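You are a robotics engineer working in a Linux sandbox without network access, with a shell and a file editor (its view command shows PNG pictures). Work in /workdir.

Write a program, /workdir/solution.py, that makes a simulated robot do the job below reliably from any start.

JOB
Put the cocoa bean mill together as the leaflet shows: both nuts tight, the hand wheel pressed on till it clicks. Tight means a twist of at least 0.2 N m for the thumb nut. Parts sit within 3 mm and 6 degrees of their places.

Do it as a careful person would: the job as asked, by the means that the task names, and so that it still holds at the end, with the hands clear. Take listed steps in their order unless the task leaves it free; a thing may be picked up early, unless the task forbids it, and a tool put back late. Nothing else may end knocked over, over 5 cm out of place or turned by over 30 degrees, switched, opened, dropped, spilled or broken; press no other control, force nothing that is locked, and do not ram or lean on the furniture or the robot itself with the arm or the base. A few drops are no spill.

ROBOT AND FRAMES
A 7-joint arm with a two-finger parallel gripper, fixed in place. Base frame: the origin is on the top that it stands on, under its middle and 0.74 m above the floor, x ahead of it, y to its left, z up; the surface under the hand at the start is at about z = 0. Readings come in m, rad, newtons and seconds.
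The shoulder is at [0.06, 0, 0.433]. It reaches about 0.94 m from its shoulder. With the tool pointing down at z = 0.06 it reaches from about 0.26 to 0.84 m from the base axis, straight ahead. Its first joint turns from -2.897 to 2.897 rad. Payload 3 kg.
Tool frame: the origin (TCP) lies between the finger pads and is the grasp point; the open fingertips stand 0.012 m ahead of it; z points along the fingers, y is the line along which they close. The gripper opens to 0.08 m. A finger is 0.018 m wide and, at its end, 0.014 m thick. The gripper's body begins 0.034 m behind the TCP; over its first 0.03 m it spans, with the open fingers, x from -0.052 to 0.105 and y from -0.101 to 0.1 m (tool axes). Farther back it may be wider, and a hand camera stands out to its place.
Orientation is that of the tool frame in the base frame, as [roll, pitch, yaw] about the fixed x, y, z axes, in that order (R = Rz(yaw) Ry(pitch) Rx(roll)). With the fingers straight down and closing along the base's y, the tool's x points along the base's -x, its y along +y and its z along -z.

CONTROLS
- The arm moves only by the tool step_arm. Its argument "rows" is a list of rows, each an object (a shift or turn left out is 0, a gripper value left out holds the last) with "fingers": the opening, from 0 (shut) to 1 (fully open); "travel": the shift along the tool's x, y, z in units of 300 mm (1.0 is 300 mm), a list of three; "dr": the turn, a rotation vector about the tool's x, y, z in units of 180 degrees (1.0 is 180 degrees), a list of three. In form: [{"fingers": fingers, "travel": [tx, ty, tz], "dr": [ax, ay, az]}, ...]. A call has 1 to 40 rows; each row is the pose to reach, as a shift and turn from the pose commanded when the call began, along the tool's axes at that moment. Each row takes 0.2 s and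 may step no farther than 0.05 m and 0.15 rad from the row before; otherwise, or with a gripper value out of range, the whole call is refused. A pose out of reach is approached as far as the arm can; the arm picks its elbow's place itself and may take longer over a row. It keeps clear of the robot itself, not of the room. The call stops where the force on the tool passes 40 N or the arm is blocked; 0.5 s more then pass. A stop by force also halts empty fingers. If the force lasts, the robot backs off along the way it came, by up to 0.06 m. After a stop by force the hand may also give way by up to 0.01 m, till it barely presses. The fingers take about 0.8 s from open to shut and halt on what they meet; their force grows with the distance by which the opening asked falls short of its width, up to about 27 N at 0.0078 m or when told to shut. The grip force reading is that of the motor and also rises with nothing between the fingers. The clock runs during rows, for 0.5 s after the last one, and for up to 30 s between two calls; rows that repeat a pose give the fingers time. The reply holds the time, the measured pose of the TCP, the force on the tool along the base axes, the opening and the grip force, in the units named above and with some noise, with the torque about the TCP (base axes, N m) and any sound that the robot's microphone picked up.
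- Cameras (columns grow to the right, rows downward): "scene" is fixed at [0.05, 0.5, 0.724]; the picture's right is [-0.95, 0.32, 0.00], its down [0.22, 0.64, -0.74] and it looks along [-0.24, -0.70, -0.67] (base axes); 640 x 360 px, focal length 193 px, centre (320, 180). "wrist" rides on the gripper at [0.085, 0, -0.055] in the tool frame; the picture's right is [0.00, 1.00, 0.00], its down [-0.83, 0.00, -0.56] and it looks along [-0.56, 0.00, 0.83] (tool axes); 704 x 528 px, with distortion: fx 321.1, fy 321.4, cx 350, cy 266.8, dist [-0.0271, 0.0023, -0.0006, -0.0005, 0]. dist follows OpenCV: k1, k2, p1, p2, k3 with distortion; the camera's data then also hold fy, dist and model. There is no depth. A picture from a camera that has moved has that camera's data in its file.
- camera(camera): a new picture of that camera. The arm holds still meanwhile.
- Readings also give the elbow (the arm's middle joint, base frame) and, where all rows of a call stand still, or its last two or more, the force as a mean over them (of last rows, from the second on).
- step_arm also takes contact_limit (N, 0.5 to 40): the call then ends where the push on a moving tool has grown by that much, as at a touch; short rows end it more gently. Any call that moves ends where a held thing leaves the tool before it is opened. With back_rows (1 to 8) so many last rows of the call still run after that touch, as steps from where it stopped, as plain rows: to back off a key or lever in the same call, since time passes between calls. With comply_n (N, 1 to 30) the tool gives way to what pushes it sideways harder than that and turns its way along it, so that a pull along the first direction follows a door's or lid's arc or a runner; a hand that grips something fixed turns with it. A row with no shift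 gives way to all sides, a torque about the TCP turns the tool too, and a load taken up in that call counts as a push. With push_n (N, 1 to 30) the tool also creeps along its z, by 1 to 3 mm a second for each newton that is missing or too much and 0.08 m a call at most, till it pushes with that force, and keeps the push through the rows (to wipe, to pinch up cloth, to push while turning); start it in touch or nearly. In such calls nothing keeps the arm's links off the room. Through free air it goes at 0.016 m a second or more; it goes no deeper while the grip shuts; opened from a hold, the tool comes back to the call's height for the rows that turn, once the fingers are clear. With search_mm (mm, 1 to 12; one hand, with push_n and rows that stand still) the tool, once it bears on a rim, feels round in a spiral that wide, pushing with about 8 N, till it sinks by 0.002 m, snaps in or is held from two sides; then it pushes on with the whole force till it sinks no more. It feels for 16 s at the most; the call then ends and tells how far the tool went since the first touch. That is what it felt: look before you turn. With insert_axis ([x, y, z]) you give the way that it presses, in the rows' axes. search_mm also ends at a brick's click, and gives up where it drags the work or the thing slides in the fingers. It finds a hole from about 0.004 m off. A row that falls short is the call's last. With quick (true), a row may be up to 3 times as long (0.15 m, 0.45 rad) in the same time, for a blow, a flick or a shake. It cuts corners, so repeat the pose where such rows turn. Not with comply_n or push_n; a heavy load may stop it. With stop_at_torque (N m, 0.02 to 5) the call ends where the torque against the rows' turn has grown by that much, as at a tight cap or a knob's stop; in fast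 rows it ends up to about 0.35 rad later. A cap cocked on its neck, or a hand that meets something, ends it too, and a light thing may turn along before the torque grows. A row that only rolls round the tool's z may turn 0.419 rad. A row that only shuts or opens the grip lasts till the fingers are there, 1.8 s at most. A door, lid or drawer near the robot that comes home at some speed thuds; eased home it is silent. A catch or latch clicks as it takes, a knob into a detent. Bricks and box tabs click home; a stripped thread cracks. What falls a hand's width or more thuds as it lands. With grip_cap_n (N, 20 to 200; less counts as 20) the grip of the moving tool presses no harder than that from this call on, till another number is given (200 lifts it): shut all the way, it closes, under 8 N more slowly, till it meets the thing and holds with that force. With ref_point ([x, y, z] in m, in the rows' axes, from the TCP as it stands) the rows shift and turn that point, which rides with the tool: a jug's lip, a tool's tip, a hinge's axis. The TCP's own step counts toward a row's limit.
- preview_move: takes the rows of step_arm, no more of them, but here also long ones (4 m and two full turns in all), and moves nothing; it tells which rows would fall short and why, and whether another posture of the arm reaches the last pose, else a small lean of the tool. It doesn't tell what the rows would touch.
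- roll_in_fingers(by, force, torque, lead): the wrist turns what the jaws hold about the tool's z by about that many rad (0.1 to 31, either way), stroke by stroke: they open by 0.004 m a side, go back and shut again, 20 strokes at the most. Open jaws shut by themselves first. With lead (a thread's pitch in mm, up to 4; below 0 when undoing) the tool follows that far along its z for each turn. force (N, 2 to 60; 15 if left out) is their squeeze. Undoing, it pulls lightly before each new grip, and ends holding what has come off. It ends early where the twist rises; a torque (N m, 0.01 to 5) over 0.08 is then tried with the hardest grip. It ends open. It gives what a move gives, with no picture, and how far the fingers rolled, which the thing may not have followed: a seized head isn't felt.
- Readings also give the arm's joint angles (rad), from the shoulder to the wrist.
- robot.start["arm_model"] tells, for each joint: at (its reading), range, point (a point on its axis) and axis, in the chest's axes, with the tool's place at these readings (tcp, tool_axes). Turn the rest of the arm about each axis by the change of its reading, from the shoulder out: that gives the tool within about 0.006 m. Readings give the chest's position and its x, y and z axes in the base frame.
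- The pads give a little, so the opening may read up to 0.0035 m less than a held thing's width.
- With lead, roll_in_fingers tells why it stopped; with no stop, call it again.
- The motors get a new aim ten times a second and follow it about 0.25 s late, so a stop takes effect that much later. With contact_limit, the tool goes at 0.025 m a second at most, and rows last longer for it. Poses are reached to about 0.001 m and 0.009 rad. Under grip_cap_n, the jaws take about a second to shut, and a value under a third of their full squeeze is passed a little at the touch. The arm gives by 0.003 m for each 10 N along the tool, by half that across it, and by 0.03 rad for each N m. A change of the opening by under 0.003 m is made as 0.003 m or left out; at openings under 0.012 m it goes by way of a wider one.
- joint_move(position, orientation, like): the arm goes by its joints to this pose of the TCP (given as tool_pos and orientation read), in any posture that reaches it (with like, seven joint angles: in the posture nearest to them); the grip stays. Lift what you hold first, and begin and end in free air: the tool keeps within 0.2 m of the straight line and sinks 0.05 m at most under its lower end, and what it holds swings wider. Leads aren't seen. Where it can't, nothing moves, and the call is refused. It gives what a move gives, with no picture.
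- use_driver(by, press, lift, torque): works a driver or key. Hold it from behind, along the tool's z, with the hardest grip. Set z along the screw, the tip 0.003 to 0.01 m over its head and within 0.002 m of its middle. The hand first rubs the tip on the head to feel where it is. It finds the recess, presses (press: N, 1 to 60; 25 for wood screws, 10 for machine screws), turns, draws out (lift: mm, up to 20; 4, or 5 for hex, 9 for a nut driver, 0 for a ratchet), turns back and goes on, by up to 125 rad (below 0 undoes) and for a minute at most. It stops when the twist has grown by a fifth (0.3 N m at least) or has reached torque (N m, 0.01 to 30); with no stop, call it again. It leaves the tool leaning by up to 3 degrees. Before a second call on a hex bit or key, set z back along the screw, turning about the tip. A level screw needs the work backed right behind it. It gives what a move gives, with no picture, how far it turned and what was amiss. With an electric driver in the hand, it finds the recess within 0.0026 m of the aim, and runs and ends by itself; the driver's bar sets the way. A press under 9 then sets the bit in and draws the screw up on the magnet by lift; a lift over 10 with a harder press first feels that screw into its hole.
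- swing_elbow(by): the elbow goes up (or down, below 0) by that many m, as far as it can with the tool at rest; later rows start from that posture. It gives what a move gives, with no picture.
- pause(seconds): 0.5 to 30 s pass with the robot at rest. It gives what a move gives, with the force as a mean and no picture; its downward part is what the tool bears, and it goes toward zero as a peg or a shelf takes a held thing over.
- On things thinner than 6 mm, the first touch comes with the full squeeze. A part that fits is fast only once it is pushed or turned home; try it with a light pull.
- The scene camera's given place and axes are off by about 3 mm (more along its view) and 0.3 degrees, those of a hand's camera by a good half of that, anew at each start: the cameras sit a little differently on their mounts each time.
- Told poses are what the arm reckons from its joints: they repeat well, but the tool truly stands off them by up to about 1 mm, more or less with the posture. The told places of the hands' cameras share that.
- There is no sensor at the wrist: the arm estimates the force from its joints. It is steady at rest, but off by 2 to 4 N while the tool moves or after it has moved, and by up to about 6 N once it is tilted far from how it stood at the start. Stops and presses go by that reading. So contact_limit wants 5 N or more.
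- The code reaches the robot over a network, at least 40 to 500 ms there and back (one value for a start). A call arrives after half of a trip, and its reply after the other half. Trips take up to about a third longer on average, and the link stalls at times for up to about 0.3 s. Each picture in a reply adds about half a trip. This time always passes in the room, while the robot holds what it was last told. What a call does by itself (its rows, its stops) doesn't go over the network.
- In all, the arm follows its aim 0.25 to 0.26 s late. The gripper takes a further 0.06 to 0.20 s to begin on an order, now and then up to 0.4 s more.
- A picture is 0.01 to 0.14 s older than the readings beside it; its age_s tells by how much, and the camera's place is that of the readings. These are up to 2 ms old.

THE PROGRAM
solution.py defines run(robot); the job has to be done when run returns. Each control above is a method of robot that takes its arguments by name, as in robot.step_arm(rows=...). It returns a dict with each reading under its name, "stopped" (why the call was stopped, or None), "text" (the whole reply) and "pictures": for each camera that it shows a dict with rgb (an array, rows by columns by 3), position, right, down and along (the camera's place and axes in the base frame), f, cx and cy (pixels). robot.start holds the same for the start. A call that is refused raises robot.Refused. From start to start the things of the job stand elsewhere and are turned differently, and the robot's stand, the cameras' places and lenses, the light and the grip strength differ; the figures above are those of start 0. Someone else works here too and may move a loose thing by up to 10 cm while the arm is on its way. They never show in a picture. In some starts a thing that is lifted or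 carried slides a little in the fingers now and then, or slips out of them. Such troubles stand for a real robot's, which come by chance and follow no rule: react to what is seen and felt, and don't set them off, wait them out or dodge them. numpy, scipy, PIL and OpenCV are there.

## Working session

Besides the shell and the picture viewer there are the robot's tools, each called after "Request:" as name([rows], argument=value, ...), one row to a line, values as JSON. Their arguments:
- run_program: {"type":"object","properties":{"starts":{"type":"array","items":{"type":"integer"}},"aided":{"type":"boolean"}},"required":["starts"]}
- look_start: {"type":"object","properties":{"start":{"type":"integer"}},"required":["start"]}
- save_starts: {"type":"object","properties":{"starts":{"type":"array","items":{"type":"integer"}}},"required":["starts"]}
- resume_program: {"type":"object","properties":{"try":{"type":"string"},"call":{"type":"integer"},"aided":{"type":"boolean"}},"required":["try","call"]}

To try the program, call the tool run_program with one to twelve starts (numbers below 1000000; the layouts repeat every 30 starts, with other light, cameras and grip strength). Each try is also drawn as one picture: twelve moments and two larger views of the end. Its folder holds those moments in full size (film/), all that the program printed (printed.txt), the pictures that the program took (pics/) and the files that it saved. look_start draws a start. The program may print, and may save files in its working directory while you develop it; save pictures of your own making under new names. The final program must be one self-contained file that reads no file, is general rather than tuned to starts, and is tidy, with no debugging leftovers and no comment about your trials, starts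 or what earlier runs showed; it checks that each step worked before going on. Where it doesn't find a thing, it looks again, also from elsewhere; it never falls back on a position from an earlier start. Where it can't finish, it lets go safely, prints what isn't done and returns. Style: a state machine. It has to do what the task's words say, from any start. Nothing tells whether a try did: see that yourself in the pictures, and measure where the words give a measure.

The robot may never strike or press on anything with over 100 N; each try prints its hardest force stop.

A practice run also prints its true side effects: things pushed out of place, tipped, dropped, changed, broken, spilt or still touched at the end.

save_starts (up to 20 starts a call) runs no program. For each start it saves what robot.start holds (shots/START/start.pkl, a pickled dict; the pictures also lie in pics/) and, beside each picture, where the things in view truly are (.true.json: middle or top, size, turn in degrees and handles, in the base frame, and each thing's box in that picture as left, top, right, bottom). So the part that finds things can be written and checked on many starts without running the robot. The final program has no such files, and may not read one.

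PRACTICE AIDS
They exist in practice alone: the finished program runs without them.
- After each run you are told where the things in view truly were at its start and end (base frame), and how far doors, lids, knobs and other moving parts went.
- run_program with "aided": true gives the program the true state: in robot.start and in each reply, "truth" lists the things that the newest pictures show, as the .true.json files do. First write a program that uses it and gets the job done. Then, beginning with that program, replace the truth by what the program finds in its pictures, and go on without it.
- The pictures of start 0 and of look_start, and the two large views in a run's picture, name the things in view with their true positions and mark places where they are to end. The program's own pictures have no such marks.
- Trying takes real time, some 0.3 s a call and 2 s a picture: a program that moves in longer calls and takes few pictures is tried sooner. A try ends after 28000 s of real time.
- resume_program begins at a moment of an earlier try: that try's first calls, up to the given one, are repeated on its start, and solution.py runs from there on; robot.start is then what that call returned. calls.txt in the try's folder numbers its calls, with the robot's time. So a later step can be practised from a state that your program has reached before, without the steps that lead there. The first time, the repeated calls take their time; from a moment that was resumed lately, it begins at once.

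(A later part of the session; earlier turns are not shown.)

```bash
cd /workdir && grep -h -B8 -A8 'passed its limit\|40 N' runs/040_start102/log.txt runs/040_start162/log.txt | cut -c1-330; grep -v '^   #' runs/040_start160/log.txt | cut -c1-200 | sed -n '/drive roller t=1[5-9]/,$p' | head -70
```

```text
   #65 pause  -> [ 50.6  -0.9 140.7] F[ 1.4 -0.2 -1.6] w15.7 
   p016 see_held 0.76 n248 at [ 1.2 -0.  17.9] moved [ 0.6 -0.  -0.5] rot [ 0.3 -0.  -0.1]
   p016 see_mill 0.62 n1697 at [-0.2 -0.1  0.2] moved [-0.2 -0.1  0.2] rot [ 0.1 -0.  -0.1]
   #67 step_arm {'contact_limit': 10} -> [ 50.6  -0.3 131. ] F[ 1.2 -0.4 -1.7] w15.7 
   #68 pause  -> [ 50.6  -0.6 131.1] F[ 1.3 -0.3 -1.7] w15.7 
   p017 see_held 0.76 n249 at [ 1.2 -0.  17.8] moved [ 0. -0. -0.] rot [ 0.1 -0.  -0. ]
   p017 see_mill 0.60 n1708 at [-0.4 -0.   0.2] moved [-0.2  0.1 -0. ] rot [0. 0. 0.]
[insert] right bearing block t=118 #69 real 148 
   #70 step_arm {'contact_limit': 10} -> [50.4 -0.7 80.4] F[ 0.7 -0.9 -0.7] w15.7 stopped in row 23: the force on the tool passed its limit at 40 N (the readings are from after the stop) stops so far: 1, the hardest at 40 N
   depth left 0.5
[release] right bearing block t=124 #70 real 158 
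   #71 step_arm  -> [50.4 -0.7 80.4] F[ 0.6 -1.1  0.3] w21.0 
[check] right bearing block t=126 #71 real 159 
   #72 pause  -> [50.4 -0.7 80.4] F[ 0.8 -1.1  0.4] w21.0 
   p018 see_mill 0.50 n1862 at [-0.2 -0.1  0.2] moved [ 0.2 -0.1 -0. ] rot [-0.1  0.1 -0.1]
   p018 see_on_mill 0.80 n183 at [50.7  0.1 62.6] moved [-0.1  0.4  0.6] rot [-0.  -0.2  0.3]
[next_step] right bearing block t=127 #73 real 161 
--
   p011 see_held 0.78 n250 at [ 0.1 -0.  17.7] moved [ 0.5 -0.  -0.4] rot [-0.3 -0.  -0.1]
   p011 see_mill 0.53 n1755 at [-0.  -0.1 -0. ] moved [-0.  -0.1 -0. ] rot [-0.   0.   0.1]
   #41 step_arm {'contact_limit': 10} -> [-50.8  -0.9 130.5] F[ 0.7  0.8 -0.7] w15.8 
   #42 pause  -> [-50.7  -0.8 130.7] F[ 0.7  1.  -0.5] w15.8 
   p012 see_held 0.80 n250 at [ 0.1 -0.  17.7] moved [-0.  0. -0.] rot [-0.1 -0.  -0. ]
   p012 see_mill 0.53 n1816 at [ 0.1 -0.1  0. ] moved [ 0.1 -0.   0. ] rot [-0. -0. -0.]
[insert] left bearing block t=63 #43 real 79 
   #44 step_arm {'contact_limit': 10} -> [-50.1  -0.1 109.2] F[-0.7  0.7  0.5] w15.8 stopped in row 13: TOUCH
   #45 step_arm {'push_n': 10, 'search_mm': 3, 'insert_axis': [-0.004, -0.0, 1.0]} -> [-51.5  -0.2  80.4] F[ 0.1  0.8 -0.9] w15.8 the tool went since the first touch: [-0.0008, -0.001, -0.0289] | stopped in row 3: the force on the tool passed its limit at 40 N (the readings are from after the stop) stops so far: 1, the hardest a
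   depth left 0.9
[release] left bearing block t=71 #45 real 96 
   #46 step_arm  -> [-51.5  -0.2  80.4] F[-0.3  0.8 -0.5] w20.9 
[check] left bearing block t=72 #46 real 97 
   #47 pause  -> [-51.5  -0.2  80.4] F[-0.4  0.6 -0.3] w20.9 
   p013 see_mill 0.44 n1934 at [ 0.3 -0.4  0.1] moved [ 0.1 -0.3  0.1] rot [-0. -0. -0.]
   p013 see_on_mill 0.80 n194 at [-51.3  -0.3  62.5] moved [-0.5  0.2  0.6] rot [ 0.  -0.1  0.5]
[next_step] left bearing block t=73 #48 real 99 
[choose] drive roller t=151 #84 real 194 
   plan drive roller at [-332.8   35.8   27. ] tilt 0 w50 o62 lean 0 cost 0.7 -> mill [  0.  -20.2  96. ] lean 5 cost 1.9
[approach] drive roller t=151 #84 real 195 
   p019 see_thing 0.64 n264 at [-334.3   34.4   27. ] moved [-1.5 -1.4  0. ] rot [0.  0.  0.3]
   p019 see_thing 0.64 n264 at [-334.3   34.4   27. ] moved [ 0. -0.  0.] rot [ 0. -0. -0.]
   p020 see_thing 0.77 n395 at [-334.2   34.5   27. ] moved [0.1 0.1 0. ] rot [ 0.  0. -0.]
   p020 see_thing 0.77 n395 at [-334.2   34.5   27. ] moved [-0. -0.  0.] rot [-0.  0.  0.]
[pick] drive roller t=166 #92 real 206 
[carry] drive roller t=172 #94 real 210 
[lost] drive roller t=178 #98 real 218 
[mislay] drive roller t=180 #99 real 219 the part slipped from the fingers
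[survey] drive roller t=180 #99 real 219 
   loose [('bean hopper', '[164.7  74.6   0. ]'), ('nib pan', '[422.7  65.9   0. ]'), ('hand wheel', '[ -13.4 -148.8    0. ]'), ('clamp bar', '[-75.1 -84.1   0. ]'), ('clamp bar', '[-145.9  -21.     0
[choose] drive roller t=213 #121 real 250 
[search] drive roller t=213 #121 real 250 
   leads ['[-335.9   68.8    9.9]']
[inspect] drive roller t=213 #121 real 250 
   p030 refit 0.10 n410 at [-248.5   32.7   16.6] moved [ 0.4  1.2 -1.2] rot [-1.4 -1.7  3.9]
   p030 refit 0.14 n490 at [-246.3   31.9   28.3] moved [2.6 0.4 6.7] rot [ 0.2 -5.2  2.3]
   p030 refit 0.10 n428 at [-248.5   33.    24.2] moved [0.4 1.5 2.4] rot [-0.2 -2.2  2.2]
   p030 refit 0.14 n411 at [-251.7   31.1   25.6] moved [-2.9 -0.4  0.3] rot [ 0.4  0.7 -1.7]
   p030 refit 0.14 n414 at [-250.8   31.4   22.4] moved [-1.9 -0.1  0.8] rot [-1.4 -4.8  0.7]
   p030 refit 0.22 n505 at [-247.    34.1   25.3] moved [1.9 2.7 3.5] rot [-1.9  0.2  5.6]
   p030 refit 0.29 n497 at [-247.5   34.3   25.7] moved [ 1.3  2.8 -4.3] rot [-0.1  3.3  3.9]
   p030 refit 0.08 n490 at [-257.5   27.7   17.5] moved [ 0.5 -0.4 -0.3] rot [-0.7  1.  -0.1]
   p030 refit 0.11 n512 at [-256.6   28.4   24. ] moved [1.3 0.4 2.8] rot [-1.5  0.7  0.8]
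   p030 refit 0.11 n488 at [-258.4   27.6   23.4] moved [-0.4 -0.3  1.1] rot [ 0.2 -1.2  0.5]
   p030 refit 0.13 n457 at [-256.7   27.3   24.9] moved [ 1.2 -0.7 -0.2] rot [ 0.1 -0.1 -0.2]
   p030 refit 0.11 n461 at [-256.6   29.4   22.6] moved [1.3 1.3 1.5] rot [-2.8 -3.4  1.2]
   p030 refit 0.17 n537 at [-256.4   30.1   21.4] moved [ 1.5  2.1 -0.8] rot [2.2 5.3 2.8]
   p030 refit 0.19 n503 at [-255.8   27.5   29.7] moved [ 2.1 -0.5 -0.2] rot [-1.6 -0.8 -0.6]
   p030 refit 0.09 n548 at [-246.    34.2   18.2] moved [-0.6  2.3  0.4] rot [ 0.6  2.5 -0. ]
   p030 refit 0.11 n635 at [-243.6   32.1   16.7] moved [ 1.7  0.2 -4.7] rot [2.1 5.1 3.2]
   p030 refit 0.07 n445 at [-245.9   34.8   24.8] moved [-0.6  2.9  2.8] rot [-2.1 -5.   4.9]
   p030 refit 0.10 n450 at [-246.2   33.3   30.1] moved [-0.8  1.4  0.1] rot [ 1.1  1.7 -2.5]
   p030 refit 0.11 n489 at [-246.    32.2   26.4] moved [-0.7  0.4  5. ] rot [ 3.7 -0.1 -2.3]
   p030 refit 0.11 n606 at [-242.6   31.1   22.5] moved [ 2.7 -0.8  0.5] rot [-0.1 -2.4  0.1]
   p030 refit 0.13 n662 at [-246.4   33.5   24.1] moved [-1.   1.6 -1.2] rot [1.5 1.9 1.6]
   p030 refit 0.29 n502 at [-247.    34.9   26.5] moved [0.5 0.7 0.8] rot [-2.6  0.   1.9]
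   p030 refit 0.21 n675 at [-245.8   35.1   25.3] moved [-0.2  1.2  0.5] rot [ 2.3 -0.7  1.3]
   p030 refit 0.22 n678 at [-245.3   35.3   25.8] moved [0.2 1.5 1. ] rot [-0.6 -0.7  2.8]
[search] drive roller t=231 #132 real 269 
   leads []
[choose] drive roller t=331 #187 real 353 no drive roller was found
[search] drive roller t=331 #187 real 353 
   leads ['[-335.9   68.8    9.9]']
[inspect] drive roller t=331 #187 real 353 
   p049 refit 0.24 n602 at [-247.7   31.1   15.7] moved [ 2.   1.  -2.1] rot [-0.9  2.9  0.5]
   p049 refit 0.23 n643 at [-246.8   29.6   21.5] moved [ 2.8 -0.5 -1.6] rot [-1.3  0.8  2. ]
   p049 refit 0.19 n586 at [-248.    30.6   17.3] moved [ 1.7  0.5 -2.7] rot [1.7 4.3 0.5]
   p049 refit 0.16 n549 at [-251.    29.9   23.3] moved [-1.4 -0.2 -1.7] rot [ 0.2 -9.2  1.9]
   p049 refit 0.12 n552 at [-248.6   27.    20.1] moved [ 1.1 -3.1 -3.1] rot [ 0.2 -4.3  1.7]
   p049 refit 0.28 n605 at [-247.8   30.4   17.6] moved [ 1.8  0.3 -2.5] rot [1.  0.5 0.5]
   p049 refit 0.23 n659 at [-248.6   32.2   27.9] moved [ 1.   2.1 -1.3] rot [-3.6 -2.2 -1.7]
   p049 refit 0.19 n693 at [-247.7   30.7   15. ] moved [ 0.1 -0.3 -2.8] rot [-0.   1.9  0.1]
   p049 refit 0.25 n766 at [-246.2   32.5   20.8] moved [ 1.6  1.6 -2.4] rot [-3.5 -2.4 -0.2]
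   p049 refit 0.19 n678 at [-247.3   30.6   15. ] moved [ 0.5 -0.4 -5. ] rot [ 0.7  6.5 -0.5]
   p049 refit 0.14 n610 at [-245.6   29.3   28.2] moved [ 2.3 -1.7 -1. ] rot [-0.2  0.3  4.9]
   p049 refit 0.18 n500 at [-246.6   29.4   19.1] moved [ 1.3 -1.5 -4.1] rot [-1.1 -3.3  5.3]
   p049 refit 0.24 n755 at [-246.9   32.6   21. ] moved [0.9 1.6 1. ] rot [-0.7  2.  -1.2]
   p049 refit 0.15 n782 at [-246.3   30.4   21.9] moved [ 1.6 -0.5 -3. ] rot [-3.8 -0.9  2.1]
   p049 refit 0.12 n631 at [-250.2   22.2   15.6] moved [ 3.6 -3.2 -2.2] rot [ 1.2  2.6 -0.9]
   p049 refit 0.11 n647 at [-250.2   22.3   15.4] moved [ 3.6 -3.2 -4.7] rot [-1.4 -2.4 -0.2]
   p049 refit 0.11 n609 at [-252.2   26.3   23. ] moved [ 1.6  0.9 -0.1] rot [-0.2  3.5 -1.7]
   p049 refit 0.08 n605 at [-254.    27.1   24.1] moved [-0.2  1.7 -0.9] rot [-0.  -0.5  0.3]
   p049 refit 0.09 n594 at [-250.5   24.8   18.6] moved [ 3.3 -0.6 -1.5] rot [ 0.7 -0.5  0.4]
   p049 refit 0.09 n701 at [-253.    26.7   25.5] moved [0.8 1.3 2.4] rot [-1.1 -2.2  0.1]
   p049 refit 0.11 n717 at [-252.4   22.4   30.1] moved [ 1.4 -3.   0.8] rot [-1.2 -1.9  0.3]
   p049 refit 0.32 n644 at [-247.5   31.6   19.3] moved [0.3 1.2 1.7] rot [-0.4  3.2 -1.9]
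   p049 refit 0.23 n750 at [-246.8   32.4   20.6] moved [-1.1  1.9  3.3] rot [-2.4  1.3 -0.7]
```

```bash
cd /workdir && ls && cat src/j_room.py
```

```text
build.sh
dev
old
pics
runs
shots
solution.py
src
start0
tmp


# --------------------------------------------------------------------------
# What is known of the table
# --------------------------------------------------------------------------

def slab(top):
    return Boxes.around([box(-3000, 3000, -3000, 3000, -300, top / MM)])


# The table's far corner, the walls and the floor (the mill's axes): neither the hand nor the search goes there.
OUT_OF_BOUNDS = Shape({BLACK: [box(470, 725, 240, 440, 0, 120), box(-2000, 2000, 437, 900, 0, 2000),
                               box(722, 1200, -2000, 2000, 0, 2000), box(-2000, 2000, -2000, -398, -2, -1),
                               box(-2000, -715, -2000, 2000, -2, -1)]})
LEAFLET_BOXES = Boxes.joined([
    Boxes.around([box(-213, 213, 0, 80, 0, 300)]).moved(shift(y=-0.0985) @ turn(X_AXIS, -0.47)),
    Boxes.around([box(-213, 213, 15, 100, 0, 268), box(-213, 213, -30, 15, 0, 120)])])

# The room that the hand needs to bring the wheel and the pan to the mill.
LANES = Boxes.around([box(60, 240, -70, 40, 0, 100), box(-40, 40, -200, -50, 0, 100)])

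# The slots of the roller rest, in its axes.
REST_SLOTS = [turn(Z_AXIS, yaw) @ shift(0, y, 0.027) for yaw in (0, np.pi) for y in (-0.033, 0.033)]


class Thing:
    def __init__(self, kind, pose):
        self.kind, self.pose = kind, pose

    @property
    def middle(self):
        return apply(self.pose, self.kind.shape.centre)


class Room:
    """The mill's frame, the leaflet, the parts that are on the mill, the things that lie loose, and bare table."""

    def __init__(self):
        self.mill = self.leaflet = None
        self.fitted, self.loose = [], []
        self.bare = np.zeros((0, 3))

    def of_kind(self, kind):
        return [thing for thing in self.loose if thing.kind is kind]

    def rests_for(self, kind):
        return self.of_kind(RESTS) if kind in (DRIVE, IDLE) else []

    def mill_solids(self):
        return [(FRAME, self.mill)] + [(t.kind.shape, t.pose) for t in self.fitted]

    def solids(self, without=None):
        """All that can hide things in a picture, as (shape, pose)."""
        return (self.mill_solids() + [(t.kind.shape, t.pose) for t in self.loose if t is not without]
                + [(STAND, np.eye(4)), (OUT_OF_BOUNDS, self.mill), (LEAFLET, self.leaflet)])

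    def hides(self, point, eyes):
        """For each eye, whether something stands between it and the point."""
        return np.any([shape.cast(apply(inverse(pose), point), (eyes - point) @ pose[:3, :3])[0] < 1
                       for shape, pose in self.solids()], 0)

    def obstacles(self, without=(), level=0.0, mill=True):
        """What the arm has to keep clear of, with all below a level. An unseen leaflet could be anywhere."""
        if self.leaflet is None:
            return Boxes.joined([STAND.boxes, slab(LEAFLET.high[2])])
        things = [thing for thing in self.loose + self.fitted * mill if thing not in without]
        fixed = [slab(level), STAND.boxes, OUT_OF_BOUNDS.boxes.moved(self.mill), LEAFLET_BOXES.moved(self.leaflet)]
        return Boxes.joined(fixed + [FRAME.boxes.moved(self.mill)] * mill
                            + [t.kind.shape.boxes.moved(t.pose) for t in things])


class Finder:
    """Finds things in a set of pictures. `known` is what else is there, as (shape, pose)."""

    LEAFLET_FOOT = shift(y=0.0965)
    SLOPES = [np.eye(4)] + [turn((np.cos(side), np.sin(side), 0), 0.35) for side in np.arange(6) * np.pi / 3]

    def __init__(self, views):
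        self.views = [view for view in views if view is not None]
        self.charts = [Chart(view) for view in self.views]

    def matches(self, kind, stencil, known, count):
        """Things where a stencil matches, each with its score, the best first."""
        found = [match for chart in self.charts for match in chart.without(known).search(stencil, count)]
        return [(score, Thing(kind, pose)) for score, pose in sorted(found, key=lambda match: -match[0])]

    def upright(self, kind, known, count=1):
        """Up to `count` poses of upright things of a kind, rated by the sum of their stencil's and edges' scores."""
        rated, poses, boxes = [], [], kind.shape.boxes
        for score, thing in self.matches(kind, kind.stencils[0], known, 45)[:12 * count]:
            if score > 0.55:
                fit = fit_shape(kind.shape, thing.pose, self.views, reaches=(3, 2, 2), others=known)
                rated.append((score + fit.score, fit.pose))
        for rating, pose in sorted(rated, key=lambda match: -match[0]):
            if rating > 1.2 and all(boxes.moved(other).clearance(boxes, pose[None])[0] > -2 * MM for other in poses):
                poses.append(pose)
        return poses[:count]

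    def leads(self, kind, known):
        """Points at which a thing of a kind may be lying in one way or another, the likeliest first."""
        found = [match for stencil in kind.stencils for match in self.matches(kind, stencil, known, 12)]
        points = []
        for score, thing in sorted(found, key=lambda match: -match[0]):
            if score > 0.62 and all(np.linalg.norm(thing.middle - point) > kind.shape.radius for point in points):
                points.append(thing.middle)
        return points

    def identify(self, kind, near, known):
        """Like upright, for one thing near a point, in the way of lying that close pictures bear out best."""
        fits = []
        for stencil in kind.stencils:
            things = [thing for _, thing in self.matches(kind, stencil, known, 12)
                      if np.linalg.norm(thing.middle - near) < kind.shape.radius + 0.02]
            for thing, quarter in itertools.product(things[:2], range(int(np.ceil(stencil.turns / 1.58)) or 1)):
                axes = shift(*thing.middle)
                seed = axes @ turn(Z_AXIS, quarter * np.pi / 2) @ inverse(axes) @ thing.pose
                fits.append(fit_shape(kind.shape, seed, self.views, FLAT, (7, 4, 2.5, 1.5), known, axes))
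        fits.sort(key=Fit.evidence, reverse=True)
        if fits and fits[0].score < 0.6:
            propped = self.propped(kind, fits[:3], known)
            if propped.score > max(0.45, fits[0].score + 0.12):
                return [propped.pose]
        return [fit.pose for fit in fits[:1] if fit.score > 0.32]

    def propped(self, kind, flats, known):
        """The best Fit for a thing that lies about as in one of the flat ones, but with a side up on something."""
        def refit(axes):
            return fit_shape(kind.shape, axes @ inverse(centre), self.views, FREE, (9, 7, 4, 2.5, 1.5), known, axes)

        centre, fits = shift(*kind.shape.centre), []
        for flat, slope in itertools.product(flats, self.SLOPES):
            lie = slope @ transform(rot=flat.pose[:3, :3])
            height = -apply(lie @ inverse(centre), kind.tips)[:, 2].min()
            fits.append(refit(shift(*(flat.pose @ centre)[:2, 3], height) @ lie))
        best = max(fits, key=Fit.evidence)
        return max([best] + [refit(best.pose @ centre @ turn(axis, np.pi)) for axis in np.eye(3)], key=Fit.evidence)

    def bare_table(self, mill):
        """Points round the mill at which the pictures show nothing but wood."""
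        points = apply(mill, list(itertools.product(np.arange(-0.5, 0.51, 0.02), np.arange(-0.3, 0.15, 0.02), [0])))
        wood = [cv2.blur(chart.layers[..., WOOD], (41, 41)).take(chart.cells(np.zeros((1, 3)), points)[0] // 8)
                for chart in self.charts]
        return points[np.max(wood + [np.zeros(len(points))], 0) > 0.88]

    def leaflet(self, mill):
        """The leaflet, which faces one of the mill's long sides, or None."""
        stencil = Stencil(LEAFLET, self.LEAFLET_FOOT, keep=lambda points: points[:, 1] < 0.03)
        grid = itertools.product((0, np.pi), np.arange(-0.2, 0.2, 0.02), np.arange(0.13, 0.31, 0.012),
                                 np.arange(-0.3, 0.3, 0.05))
        poses = [mill @ turn(Z_AXIS, side) @ flat_pose(x, y, yaw) for side, x, y, yaw in grid]
        places = np.array([place_of(pose) for pose in poses])
        known = [(FRAME, mill), (STAND, np.eye(4))]
        score, pose = max((chart.without(known).polish(stencil, places, 0.02) for chart in self.charts),
                          key=lambda match: match[0])
        return pose if score > 0.7 else None

    def on_rest(self, kind, rests, known):
        """Like upright, for a roller in one of the rest's slots. Its brass tip tells the drive roller."""
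        def brass(slot):
            tip = np.c_[np.linspace(0.064, 0.074, 6), np.zeros(6), np.full(6, slot[2, 3] + 0.002)]
            return max((chart.layers.take(chart.cells(np.array([place_of(slot)]), tip) + BRASS).mean()
                        for chart in self.charts), default=0)

        slots = [rest.pose @ slot for rest in rests for slot in REST_SLOTS]
        slots = [slot for slot in slots if all(gap(slot, pose)[0] > 0.02 for _, pose in known)]
        if kind is DRIVE:
            slots = [slot for slot in sorted(slots, key=brass)[-1:] if brass(slot) > 0.2]
        fits = [fit_shape(kind.shape, slot, self.views, (0.002, 0.001, 0, 0, 0, 0.01), (3, 2, 2), known, axes=slot)
                for slot in slots]
        return [fit.pose for fit in sorted(fits, key=lambda fit: fit.score)[-1:] if fit.score > 0.35]
```

View /workdir/runs/040_start160/film.png

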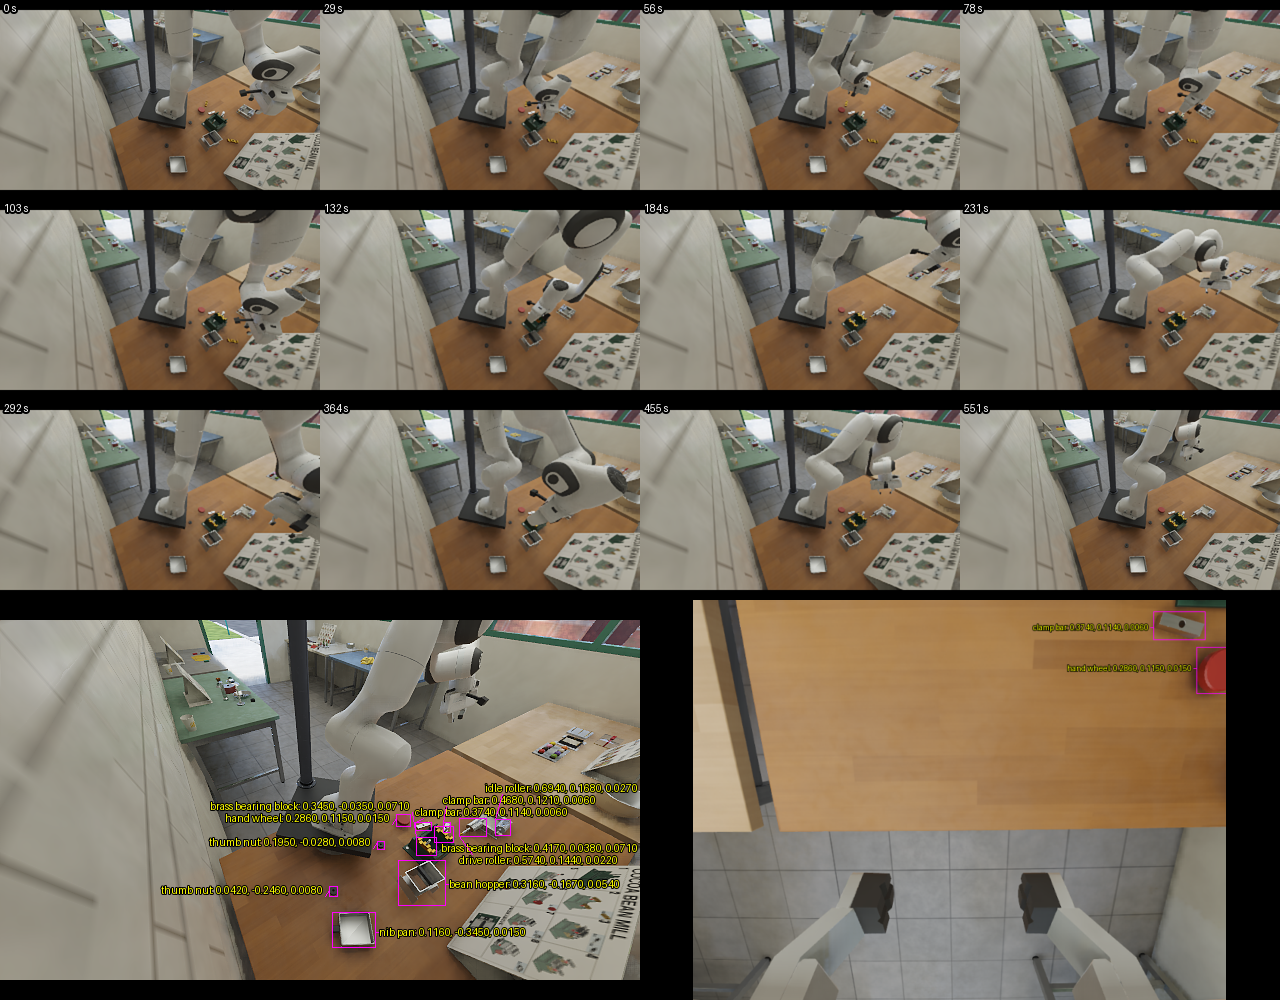

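```bash
cd /workdir && cat src/m_job.py
```

```text
# --------------------------------------------------------------------------
# The job, as a state machine: each state does its part and returns the next
# --------------------------------------------------------------------------

class Hunt:
    """The search for a part: points to look at from above, places where it may lie, and those ruled out."""

    def __init__(self, kind, clue, room):
        grid = apply(room.mill, list(itertools.product((-0.4, -0.2, 0, 0.2, 0.4), (-0.25, -0.03, 0.17), [0])))
        self.kind, self.leads, self.ruled_out = kind, [rest.middle for rest in room.rests_for(kind)], []
        self.vantages = [clue * (1, 1, 0)] + sorted(grid, key=lambda point: np.linalg.norm(point - clue))


class Job:
    MOST_TRIES, MOST_STATES = 14, 900
    SEATED = 0.0025
    OVER_BAR = 0.0035      # how far above its hold on a seated nut the hand stays, so as not to brush the clamp bar
    SEEN, FAINT = 0.35, 0.2
    GAZE = turn(X_AXIS, 0.25)
    SWINGS = [np.eye(4)] + [turn((np.cos(side), np.sin(side), 0), tilt)
                            for tilt in (0.25, 0.5, 0.75) for side in np.arange(12) * np.pi / 6]
    SURVEYS = (((-0.3, -0.04), (0, -0.04), (0.3, -0.04)), ((0.35, 0.12), (0.2, -0.22), (-0.2, -0.22), (-0.3, 0.12)))

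    def __init__(self, robot):
        self.arm, self.room, self.steps = Arm(robot), Room(), leaflet_steps()
        self.chooser = Chooser(self.arm, self.room)
        self.first_view = self.arm.view_of(robot.start)
        self.plan = self.hunt = None
        self.reach = None      # the Reach along which the hand has come down
        self.held = None       # the part's pose in the tool's axes
        self.site = None       # the frame's pose as the arm reckons it in its present posture
        self.felt_home = False
        self.trouble = ''

    def run(self):
        state = self.find_mill
        for _ in range(self.MOST_STATES):
            state = self.advance(state)
            if state is None:
                return
        self.advance(self.failed('it takes too many moves', self.give_up))

    def advance(self, state):
        try:
            return state()
        except Slipped:
            return self.lost
        except self.arm.robot.Refused:
            return self.failed('a move was refused', self.back_off if self.held is None else self.set_aside)

    def failed(self, trouble, state, tries=0):
        """Notes what went wrong, counts it as that many more tries at the present step, and goes on with `state`."""
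        self.trouble = trouble
        self.step.tries += tries
        return state

    @property
    def step(self):
        return self.steps[0]

    @property
    def thing(self):
        return None if self.plan is None else self.plan.thing

    # ---- moving ----

    def planner(self, level=SAFE_LEVEL - 0.025):
        """For ways above a level; unless told otherwise, that is above all that may stand on the table."""
        load = None if self.held is None else self.thing.kind.shape.boxes.moved(self.held)
        obstacles = self.room.obstacles([] if self.held is None else [self.thing], level)
        return Planner(self.arm, gripper(self.arm.width, load), obstacles)

    def draw_back(self):
        """Goes back from a working pose to where the Reach is ready."""
        if self.reach is not None:
            lead = unit(self.reach.ready[:3, 3] - self.reach.work[:3, 3])
            left = (self.reach.ready[:3, 3] - self.arm.pose[:3, 3]) @ lead
            if left > MM:
                self.arm.glide(shift(*(left * lead)) @ self.arm.pose, speed=0.05)

    def retreat(self):
        """Goes back the way it came, or else straight up, till the hand and its load are above all on the table."""
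        arm = self.arm
        if self.reach is not None:
            self.draw_back()
            arm.glide(transform(self.reach.above[:3, 3], arm.pose[:3, :3]), speed=0.12)
            self.reach = None
        missing = SAFE_LEVEL - self.planner().body.lowest(arm.pose[None])[0]
        if missing > 0.01:
            arm.creep(shift(z=missing) @ arm.pose)

    def let_go(self, slack):
        self.thing.pose, self.held = self.arm.pose @ self.held, None
        self.arm.grip(self.plan.width + 2 * slack)

    # ---- looking ----

    def look_at(self, target, distance, side=None):
        """A picture of a point from above, or at a slant from a side (rad) with a free view; or None."""
        outs = np.array(self.SWINGS)[:, :3, 2]
        costs = 3 * np.arccos(outs[:, 2])
        if side is not None:
            costs = 3 * np.arccos(np.clip(outs @ unit((np.cos(side), np.sin(side), 1.6)), -1, 1))
            costs += 6 * self.room.hides(target, target + distance * outs)
        rolls = np.arange(12) * np.pi / 6
        goals = [shift(*target) @ swing @ flat_pose(0, 0, yaw_of(self.room.mill) + roll, distance) @ turn(X_AXIS, np.pi)
                 @ inverse(self.arm.camera @ self.GAZE) for swing in self.SWINGS for roll in rolls]
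        costs = (costs[:, None] + (1.5 if side is None else 0) * np.abs(np.sin(rolls))).ravel()
        return self.arm.steady_look() if self.planner().visit(goals, costs) else None

    def see_mill(self, view):
        """Measures the frame's place anew."""
        others = [(t.kind.shape, t.pose) for t in self.room.fitted + self.room.loose]
        fit = fit_shape(FRAME, self.site, [view], POSTURE_SPREAD, others=others)
        if fit.score > 0.25:
            self.site = fit.pose

    def made_out(self, score):
        """Whether a fit with that score shows the part. As steel can mirror the table, several faint ones will do."""
        seen = score > max(self.FAINT, self.SEEN - 0.05 * self.step.faint_looks)
        self.step.faint_looks += self.FAINT < score < self.SEEN
        return seen

    def see_held(self, view):
        """Measures how the part sits in the fingers; tells whether it was made out."""
        tool, kind = self.arm.pose, self.thing.kind
        pitches = [0] if kind.axis is X_AXIS else span(-0.3, 0.3, 0.03)
        ranges = span(-0.011, 0.011, MM), [0], span(-0.006, 0.01, MM), [0], pitches, [0]
        fit = search_shape(kind.shape, tool @ self.held, view, ranges, (0.002, 0.0005, 0.002, 0.01, 0.012, 0.01),
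                           self.room.mill_solids(), tool)
        seen = self.made_out(fit.score)
        if seen:
            self.held = inverse(tool) @ kind.nearest_twin(fit.pose, tool @ self.held)
        self.thing.pose = tool @ self.held
        return seen

    def see_thing(self, view):
        """Brings the place of the thing to be taken up to date; tells whether, for all that shows, it is there."""
        thing, others = self.thing, self.room.solids(self.thing)
        ranges = span(-0.004, 0.004, MM), span(-0.004, 0.004, MM), [0], [0], [0], span(-0.06, 0.06, 0.03)
        fit = search_shape(thing.kind.shape, thing.pose, view, ranges, (0.002, 0.002, 0, 0, 0, 0.03), others)
        eased = fit_shape(thing.kind.shape, fit.pose, [view], POSTURE_SPREAD, others=others)
        hidden = fit.samples <= 30
        if hidden or not self.made_out(max(fit.score, eased.score)):
            return hidden
        pose = thing.kind.nearest_twin(fit.pose, thing.pose)
        self.reach.move(pose @ inverse(thing.pose))
        thing.pose = pose
        return True

    def see_on_mill(self, view, felt=False):
        """How far out from its seat the part is, or None if it is not on its way in at all.

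        Less has to show of a part that was `felt` to go home.
        """
        step, thing, others = self.step, self.thing, self.room.mill_solids()
        self.see_mill(view)
        seat = step.kind.nearest_twin(self.site @ step.seat, thing.pose)
        ranges = [way * span(0, step.entry, MM) if way else [0] for way in step.way]
        ranges += [[0], [0], span(-0.3, 0.3, 0.05) if step.kind in (BLOCKS, BARS) else [0]]
        spread = np.r_[0.0007 + 0.002 * np.abs(step.way), 0.02, 0.02, 0.03]
        fit = search_shape(step.kind.shape, seat, view, ranges, spread, others,
                           transform(seat[:3, 3], self.site[:3, :3]), favour=0.2 if felt else 0.04)
        if fit.score + colour_match(step.kind.shape, fit.pose, view, others) < (0.7 if felt else 1.0):
            return None
        thing.pose = fit.pose
        return (fit.pose[:3, 3] - seat[:3, 3]) @ self.way

    def is_home(self, out):
        return out is not None and out < self.SEATED and (self.step.kind is not WHEELS or 'snap' in self.arm.heard)

    def see_from_outside(self, felt=False):
        """Tells whether the part is in its seat, by pictures from the side from which it goes in, or the front."""
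        step, mill = self.step, self.room.mill
        target = apply(mill @ shift(*(0.05 * step.way)) @ step.seat, step.kind.shape.centre)
        for side in (0.6, -0.6):
            view = self.look_at(target, 0.2, yaw_of(mill) + side - (0 if step.way is X_AXIS else np.pi / 2))
            self.site = mill
            if view is not None and self.is_home(self.see_on_mill(view, felt)):
                return True
        return False

    # ---- getting to know the table ----

    def find_mill(self):
        """Looks for the frame in the first picture and then all round, and makes sure of it from above."""
        home = shift(z=max(0.0, 0.36 - self.arm.pose[2, 3])) @ self.arm.pose
        for yaw in (None, 0.5, -0.5, 1.0, 0.0, 0.25, -0.25, 0.75, -0.75) if self.step.tries < self.MOST_TRIES else ():
            if yaw is None or self.planner().visit([home @ turn(Z_AXIS, yaw * np.pi)], np.zeros(1)):
                guesses = Finder([self.first_view if yaw is None else self.arm.look()]).upright(MILLS, [])
                if guesses:
                    self.room.mill = guesses[0]
                    view = self.look_at(guesses[0][:3, 3], 0.5)
                    found = [] if view is None else Finder([view]).upright(MILLS, [])
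                    if found:
                        self.room.mill, self.first_view = found[0], view
                        return self.find_leaflet
        return self.failed('the frame was not found', self.give_up)

    def find_leaflet(self):
        """The leaflet stands behind the mill, and so tells its front."""
        room = self.room
        for y in (None, 0.15, -0.15):
            view = self.first_view if y is None else self.look_at(apply(room.mill, (0, y, 0)), 0.55)
            room.leaflet = None if view is None else Finder([view]).leaflet(room.mill)
            if room.leaflet is not None:
                if apply(inverse(room.mill), room.leaflet[:3, 3])[1] < 0:
                    room.mill = room.mill @ turn(Z_AXIS, np.pi)
                return self.calibrate
        return self.failed('the leaflet was not found', self.find_mill, 5)

    def calibrate(self):
        """Learns the camera's place on the hand, and the frame's on the table, from pictures all round the frame."""
        arm, room, views = self.arm, self.room, [self.first_view]
        for yaw in np.radians([45, 135, 225, 315]):
            goals = [room.mill @ turn(Z_AXIS, yaw + aside) @ shift(out, 0, height) @ turn(X_AXIS, np.pi)
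                     for aside in (0, -0.4, 0.4) for out, height in ((0.06, 0.16), (0.02, 0.16), (0.04, 0.21))]
            if self.planner().visit(goals, 0.3 * np.arange(len(goals))):
                views.append(arm.steady_look())
        fit = fit_shape(FRAME, room.mill, views, (0.01, 0.01, 0, 0, 0, 0.05), (14, 10, 7, 5, 3, 2, 2, 1.5, 1.5),
                        mount=arm.mount)
        if len(views) < 3 or fit.score < self.SEEN:
            room.leaflet = None
            return self.failed('the frame could not be measured', self.find_mill, 5)
        room.mill, arm.mount = fit.pose, fit.mount
        return self.survey

    def lacking(self, kind):
        """How many things of a kind are still to be found."""
        return (1 if kind is RESTS else sum(step.kind is kind for step in self.steps)) - len(self.room.of_kind(kind))

    def survey(self):
        """Finds what stands on the table, in pictures from high above."""
        room, kinds = self.room, (RESTS, DRIVE, IDLE, HOPPERS, PANS, WHEELS, BLOCKS, BARS, NUTS)
        for spots in self.SURVEYS:
            if any(map(self.lacking, kinds)):
                finder = Finder(self.look_at(apply(room.mill, (x, y, 0)), 0.48) for x, y in spots)
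                room.bare = np.vstack([room.bare, finder.bare_table(room.mill)])
                for kind in filter(self.lacking, kinds):
                    poses = (finder.on_rest(kind, room.rests_for(kind), room.solids())
                             or finder.upright(kind, room.solids(), self.lacking(kind)))
                    room.loose += [Thing(kind, pose) for pose in poses]
        return self.choose

    def mislay(self):
        """Forgets the part's place, unless it is in its seat after all. A roller may have gone with its rest."""
        room, thing = self.room, self.thing
        self.retreat()
        if self.site is not None and self.step.kind is not NUTS and self.see_from_outside():
            return self.next_step
        room.loose.remove(thing)
        self.hunt = Hunt(thing.kind, thing.middle, room)
        if thing.kind in (DRIVE, IDLE):
            room.loose = [t for t in room.loose if t.kind not in (RESTS, DRIVE, IDLE)]
            return self.survey
        return self.search

    def search(self):
        """Looks from one place after another till something shows that may be the part."""
        hunt = self.hunt
        while hunt.vantages and not hunt.leads:
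            leads = Finder([self.look_at(hunt.vantages.pop(0), 0.4)]).leads(hunt.kind, self.room.solids())
            hunt.leads = [a for a in leads if all(np.linalg.norm(a - b) > 0.025 for b in hunt.ruled_out)][:2]
        return self.inspect if hunt.leads else self.failed('no %s was found' % hunt.kind.name, self.choose, 5)

    def inspect(self):
        """Looks closely from three sides at what may be the part, to tell whether it is and how it lies."""
        hunt, room = self.hunt, self.room
        point = hunt.leads.pop(0)
        first = np.arctan2(point[1], point[0])
        finder = Finder(self.look_at(point, 0.24, first + side) for side in np.radians([-120, 0, 120]))
        poses = (finder.on_rest(hunt.kind, room.rests_for(hunt.kind), room.solids())
                 or finder.identify(hunt.kind, point, room.solids()))
        if not poses:
            hunt.ruled_out.append(point)
            return self.search
        room.loose.append(Thing(hunt.kind, poses[0]))
        return self.choose

    # ---- taking a part ----

    def choose(self):
        """Plans the next move: the part to its seat, else to a better place, else another out of its way."""
        if not self.steps:
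            return self.finish
        step, chooser, self.site = self.step, self.chooser, None
        step.tries += 1
        if step.tries > self.MOST_TRIES:
            return self.give_up
        self.plan = chooser.direct(step) or chooser.detour(step) or chooser.clearing(step)
        if self.plan is not None:
            return self.approach
        chooser.spoilt.clear()
        things = self.room.of_kind(step.kind)
        self.room.loose = [thing for thing in self.room.loose if thing not in things[:1]]
        self.hunt = Hunt(step.kind, things[0].middle if things else self.room.mill[:3, 3], self.room)
        return self.failed('the hand cannot get at the part or its seat', self.search, 3) if things else self.search

    def approach(self):
        """Goes above the part and then close to it, looking each time where it is now."""
        arm, take = self.arm, self.plan.take
        arm.grip(self.plan.opening)
        if not self.planner().travel(take.above_posture):
            return self.failed('there is no way to the part', self.back_off)
        self.reach = take
        if not self.see_thing(arm.steady_look()):
            return self.failed('the part is not where it was', self.mislay)
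        if not arm.creep(take.ready):
            return self.failed('the hand met something', self.back_off)
        if not self.see_thing(arm.steady_look()):
            return self.failed('the part is not where it was', self.mislay)
        return self.pick

    def back_off(self):
        """Gives up a grasp, and looks at the part afresh."""
        if self.thing not in self.room.loose:
            self.retreat()
            return self.choose
        self.chooser.spoilt.append(self.plan.take.work)
        return self.mislay

    def pick(self):
        arm, plan, work = self.arm, self.plan, self.plan.take.work
        arm.creep(blend(work, plan.take.ready, 0.65), work, speed=arm.GENTLE, limit=8)
        if gap(arm.pose, work)[0] > 0.0025:
            return self.failed('the fingers met something', self.back_off)
        if not arm.take_hold(plan.width):
            arm.grip(plan.opening)
            return self.failed('the fingers missed the part', self.back_off)
        self.held = inverse(arm.pose) @ work @ plan.held
        self.held[1, 3] = plan.held[1, 3]
        return self.carry

    def carry(self):
        """Brings the part to where it is to be put: close over the table if there is such a way, else high up."""
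        put = self.plan.put
        self.draw_back()
        planner = self.planner(level=0.0)
        goal = planner.raised(put.ready_posture, 0.025)
        if not any(planner.ways(goal, detours=0)):
            self.retreat()
            planner, goal = self.planner(), put.above_posture
        self.reach = None
        if planner.travel(goal):
            self.reach = put
            if self.arm.creep(put.ready):
                self.site = self.room.mill if self.plan.to_mill else None
                return getattr(self, self.step.aiming) if self.plan.to_mill else self.set_down
        self.chooser.spoilt += [self.plan.take.work, put.work]
        return self.failed('the way is blocked', self.set_aside)

    def lost(self):
        """The part has left the fingers; at the mill, it may have fallen toward its seat."""
        self.felt_home = False
        self.let_go(RELEASE_SLACK)
        at_mill = self.site is not None and self.step.kind is not PANS
        return self.failed('the part slipped from the fingers', self.check if at_mill else self.mislay)

    def set_aside(self):
        """Finds a place for a part that can't go where it was meant to: a free one, else its old one, else here."""
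        plan, self.site = self.plan, None
        self.retreat()
        if plan.put is plan.take:
            return self.set_down
        plan.put = (self.chooser.parking(plan.thing, self.held, plan.width) if plan.to_mill else None) or plan.take
        plan.to_mill = False
        return self.carry

    def set_down(self):
        """Lowers the part till it or the hand is at the table. Unless it then lies as it is held, it is looked at."""
        arm, thing = self.arm, self.thing
        seen = self.see_held(arm.steady_look())
        goal = arm.pose if self.reach is None else self.reach.work
        room = min(apply(goal @ self.held, thing.kind.tips)[:, 2].min() + MM,
                   gripper(self.plan.width + 2 * PARKING_SLACK).lowest(goal[None])[0] - MM)
        arm.creep(shift(z=-room) @ goal, speed=arm.GENTLE, limit=6)
        self.let_go(PARKING_SLACK)
        self.retreat()
        drop, fall = gap(thing.pose, thing.kind.at_rest(thing.pose))
        thing.pose = thing.kind.at_rest(thing.pose)
        return self.choose if seen and drop < 0.008 and fall < 0.3 else self.mislay

    # ---- putting it on the mill ----

    @property
    def way(self):
        return self.site[:3, :3] @ self.step.way

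    def aim(self, out):
        """The tool's pose that has the part that far out from its seat."""
        seat = self.step.kind.nearest_twin(self.site @ self.step.aim, self.arm.pose @ self.held)
        return shift(*(out * self.way)) @ seat @ inverse(self.held)

    def depth_left(self):
        return ((self.arm.pose @ self.held)[:3, 3] - (self.site @ self.step.seat)[:3, 3]) @ self.way

    def line_up(self):
        """Closes in on the mill in two stages, each with a picture that shows both the part and the frame."""
        self.arm.heard = ''
        for out in (0.012, 0.003):
            self.arm.creep(self.aim(self.step.entry + out))
            view = self.arm.steady_look()
            if not self.see_held(view):
                return self.failed('the part is not made out in the fingers', self.set_aside)
            self.see_mill(view)
        return self.insert

    def level(self):
        """The fingers hide the pan from the camera. So it is set down before the mill and taken anew, as planned."""
        arm, plan = self.arm, self.plan
        self.held = plan.held
        ready = self.aim(self.step.entry + 0.012)
        down = shift(z=-self.step.aim[2, 3]) @ ready
        arm.creep(ready, down, speed=arm.GENTLE, limit=6)
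        arm.grip(plan.width + 2 * RELEASE_SLACK)
        arm.creep(down, speed=arm.GENTLE)
        if not arm.take_hold(plan.width):
            return self.lost
        arm.creep(ready, speed=arm.GENTLE)
        return self.insert

    def insert(self):
        arm, step = self.arm, self.step
        arm.creep(self.aim(step.entry + MM), self.aim(step.short - 0.0015), speed=arm.GENTLE)
        if self.depth_left() > step.short + self.SEATED and step.way is Z_AXIS:
            arm.press(-self.way, 10, 3)
        if self.depth_left() > step.short + step.slack:
            return self.failed('the part does not go in', self.back_out)
        return getattr(self, step.securing)

    def back_out(self):
        self.draw_back()
        self.plan.setbacks += 1
        return getattr(self, self.step.aiming) if self.plan.setbacks < 3 else self.set_aside

    def release(self):
        self.felt_home = self.depth_left() < self.SEATED
        self.let_go(RELEASE_SLACK)
        return self.check

    def check(self):
        """Looks whether the part, now free of the fingers, sits in its place."""
        out = self.see_on_mill(self.arm.steady_look(), self.felt_home)
        if out is None:
            return self.failed('the part is not on the mill', self.mislay)
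        return self.next_step if self.is_home(out) else self.failed('the part does not sit right', self.grip_anew)

    def grip_anew(self):
        """Takes hold again of a part that is only part of the way in."""
        arm, plan = self.arm, self.plan
        pose = plan.thing.kind.nearest_twin(plan.thing.pose, arm.pose @ plan.held)
        arm.creep(pose @ inverse(plan.held), speed=arm.GENTLE, limit=8)
        self.held = plan.held
        if arm.take_hold(plan.width):
            return self.back_out
        self.let_go(RELEASE_SLACK)
        return self.failed('the fingers missed the part', self.mislay)

    def poise(self):
        """Readies the hand for turning a nut: open, unwound, and centred on the stud."""
        arm = self.arm
        if arm.width < self.plan.width + 2 * RELEASE_SLACK:
            arm.grip(self.plan.width + 2 * PARKING_SLACK)
        arm.unwind()
        arm.creep(self.aim(np.clip(self.depth_left(), self.OVER_BAR, self.step.short)), speed=arm.GENTLE)

    def tighten(self):
        """Takes the nut anew on its stud and runs it down. One that binds too high is undone a little first."""
        arm, plan = self.arm, self.plan
        self.held = plan.held
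        self.poise()
        if not arm.take_hold(plan.width):
            return self.lost
        for torque in NUT_TORQUES:
            tight = arm.screw(31, THREAD_PITCH, torque)
            self.poise()
            if tight and self.is_home(self.see_on_mill(arm.steady_look(), felt=True)):
                return self.next_step
            if tight:
                arm.screw(-12, THREAD_PITCH, 2 * torque)
                self.poise()
        self.let_go(PARKING_SLACK)
        return self.failed('the nut does not come tight', self.give_up)

    def press_on(self):
        if 'snap' not in self.arm.heard:
            self.arm.press(-self.way, 30, 3)
        return self.release if 'snap' in self.arm.heard else self.failed('the wheel does not click', self.back_out)

    def leave_halfway(self):
        self.let_go(RELEASE_SLACK)
        self.retreat()
        return self.push_home

    def push_home(self):
        """The hand has no room to take the pan all the way in, so the shut fingers push it."""
        arm = self.arm
        arm.grip(0.0)
        for limit in (8, 12, 16):
            push = self.chooser.pushing(self.step, self.thing)
            if push is not None and self.planner().travel(push.above_posture):
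                self.reach = push
                if arm.creep(push.ready):
                    arm.creep(push.work, speed=arm.GENTLE, limit=limit)
                left = gap(arm.pose, push.work)[0]
                self.retreat()
                if left < self.SEATED:
                    return self.next_step if self.see_from_outside(felt=True) else self.mislay
        return self.failed('the pan does not go home', self.give_up)

    def next_step(self):
        step, thing, self.held = self.steps.pop(0), self.thing, None
        thing.pose = step.kind.nearest_twin(self.room.mill @ step.seat, thing.pose)
        self.room.loose.remove(thing)
        self.room.fitted.append(thing)
        self.chooser.spoilt.clear()
        self.retreat()
        return self.choose

    # ---- the end ----

    def finish(self):
        print('The mill is put together.')

    def give_up(self):
        print('Not done: %s (%s).' % (', '.join(step.name for step in self.steps), self.trouble))
        if self.held is not None:
            self.set_down()
        self.retreat()


def run(robot):
    Job(robot).run()
```

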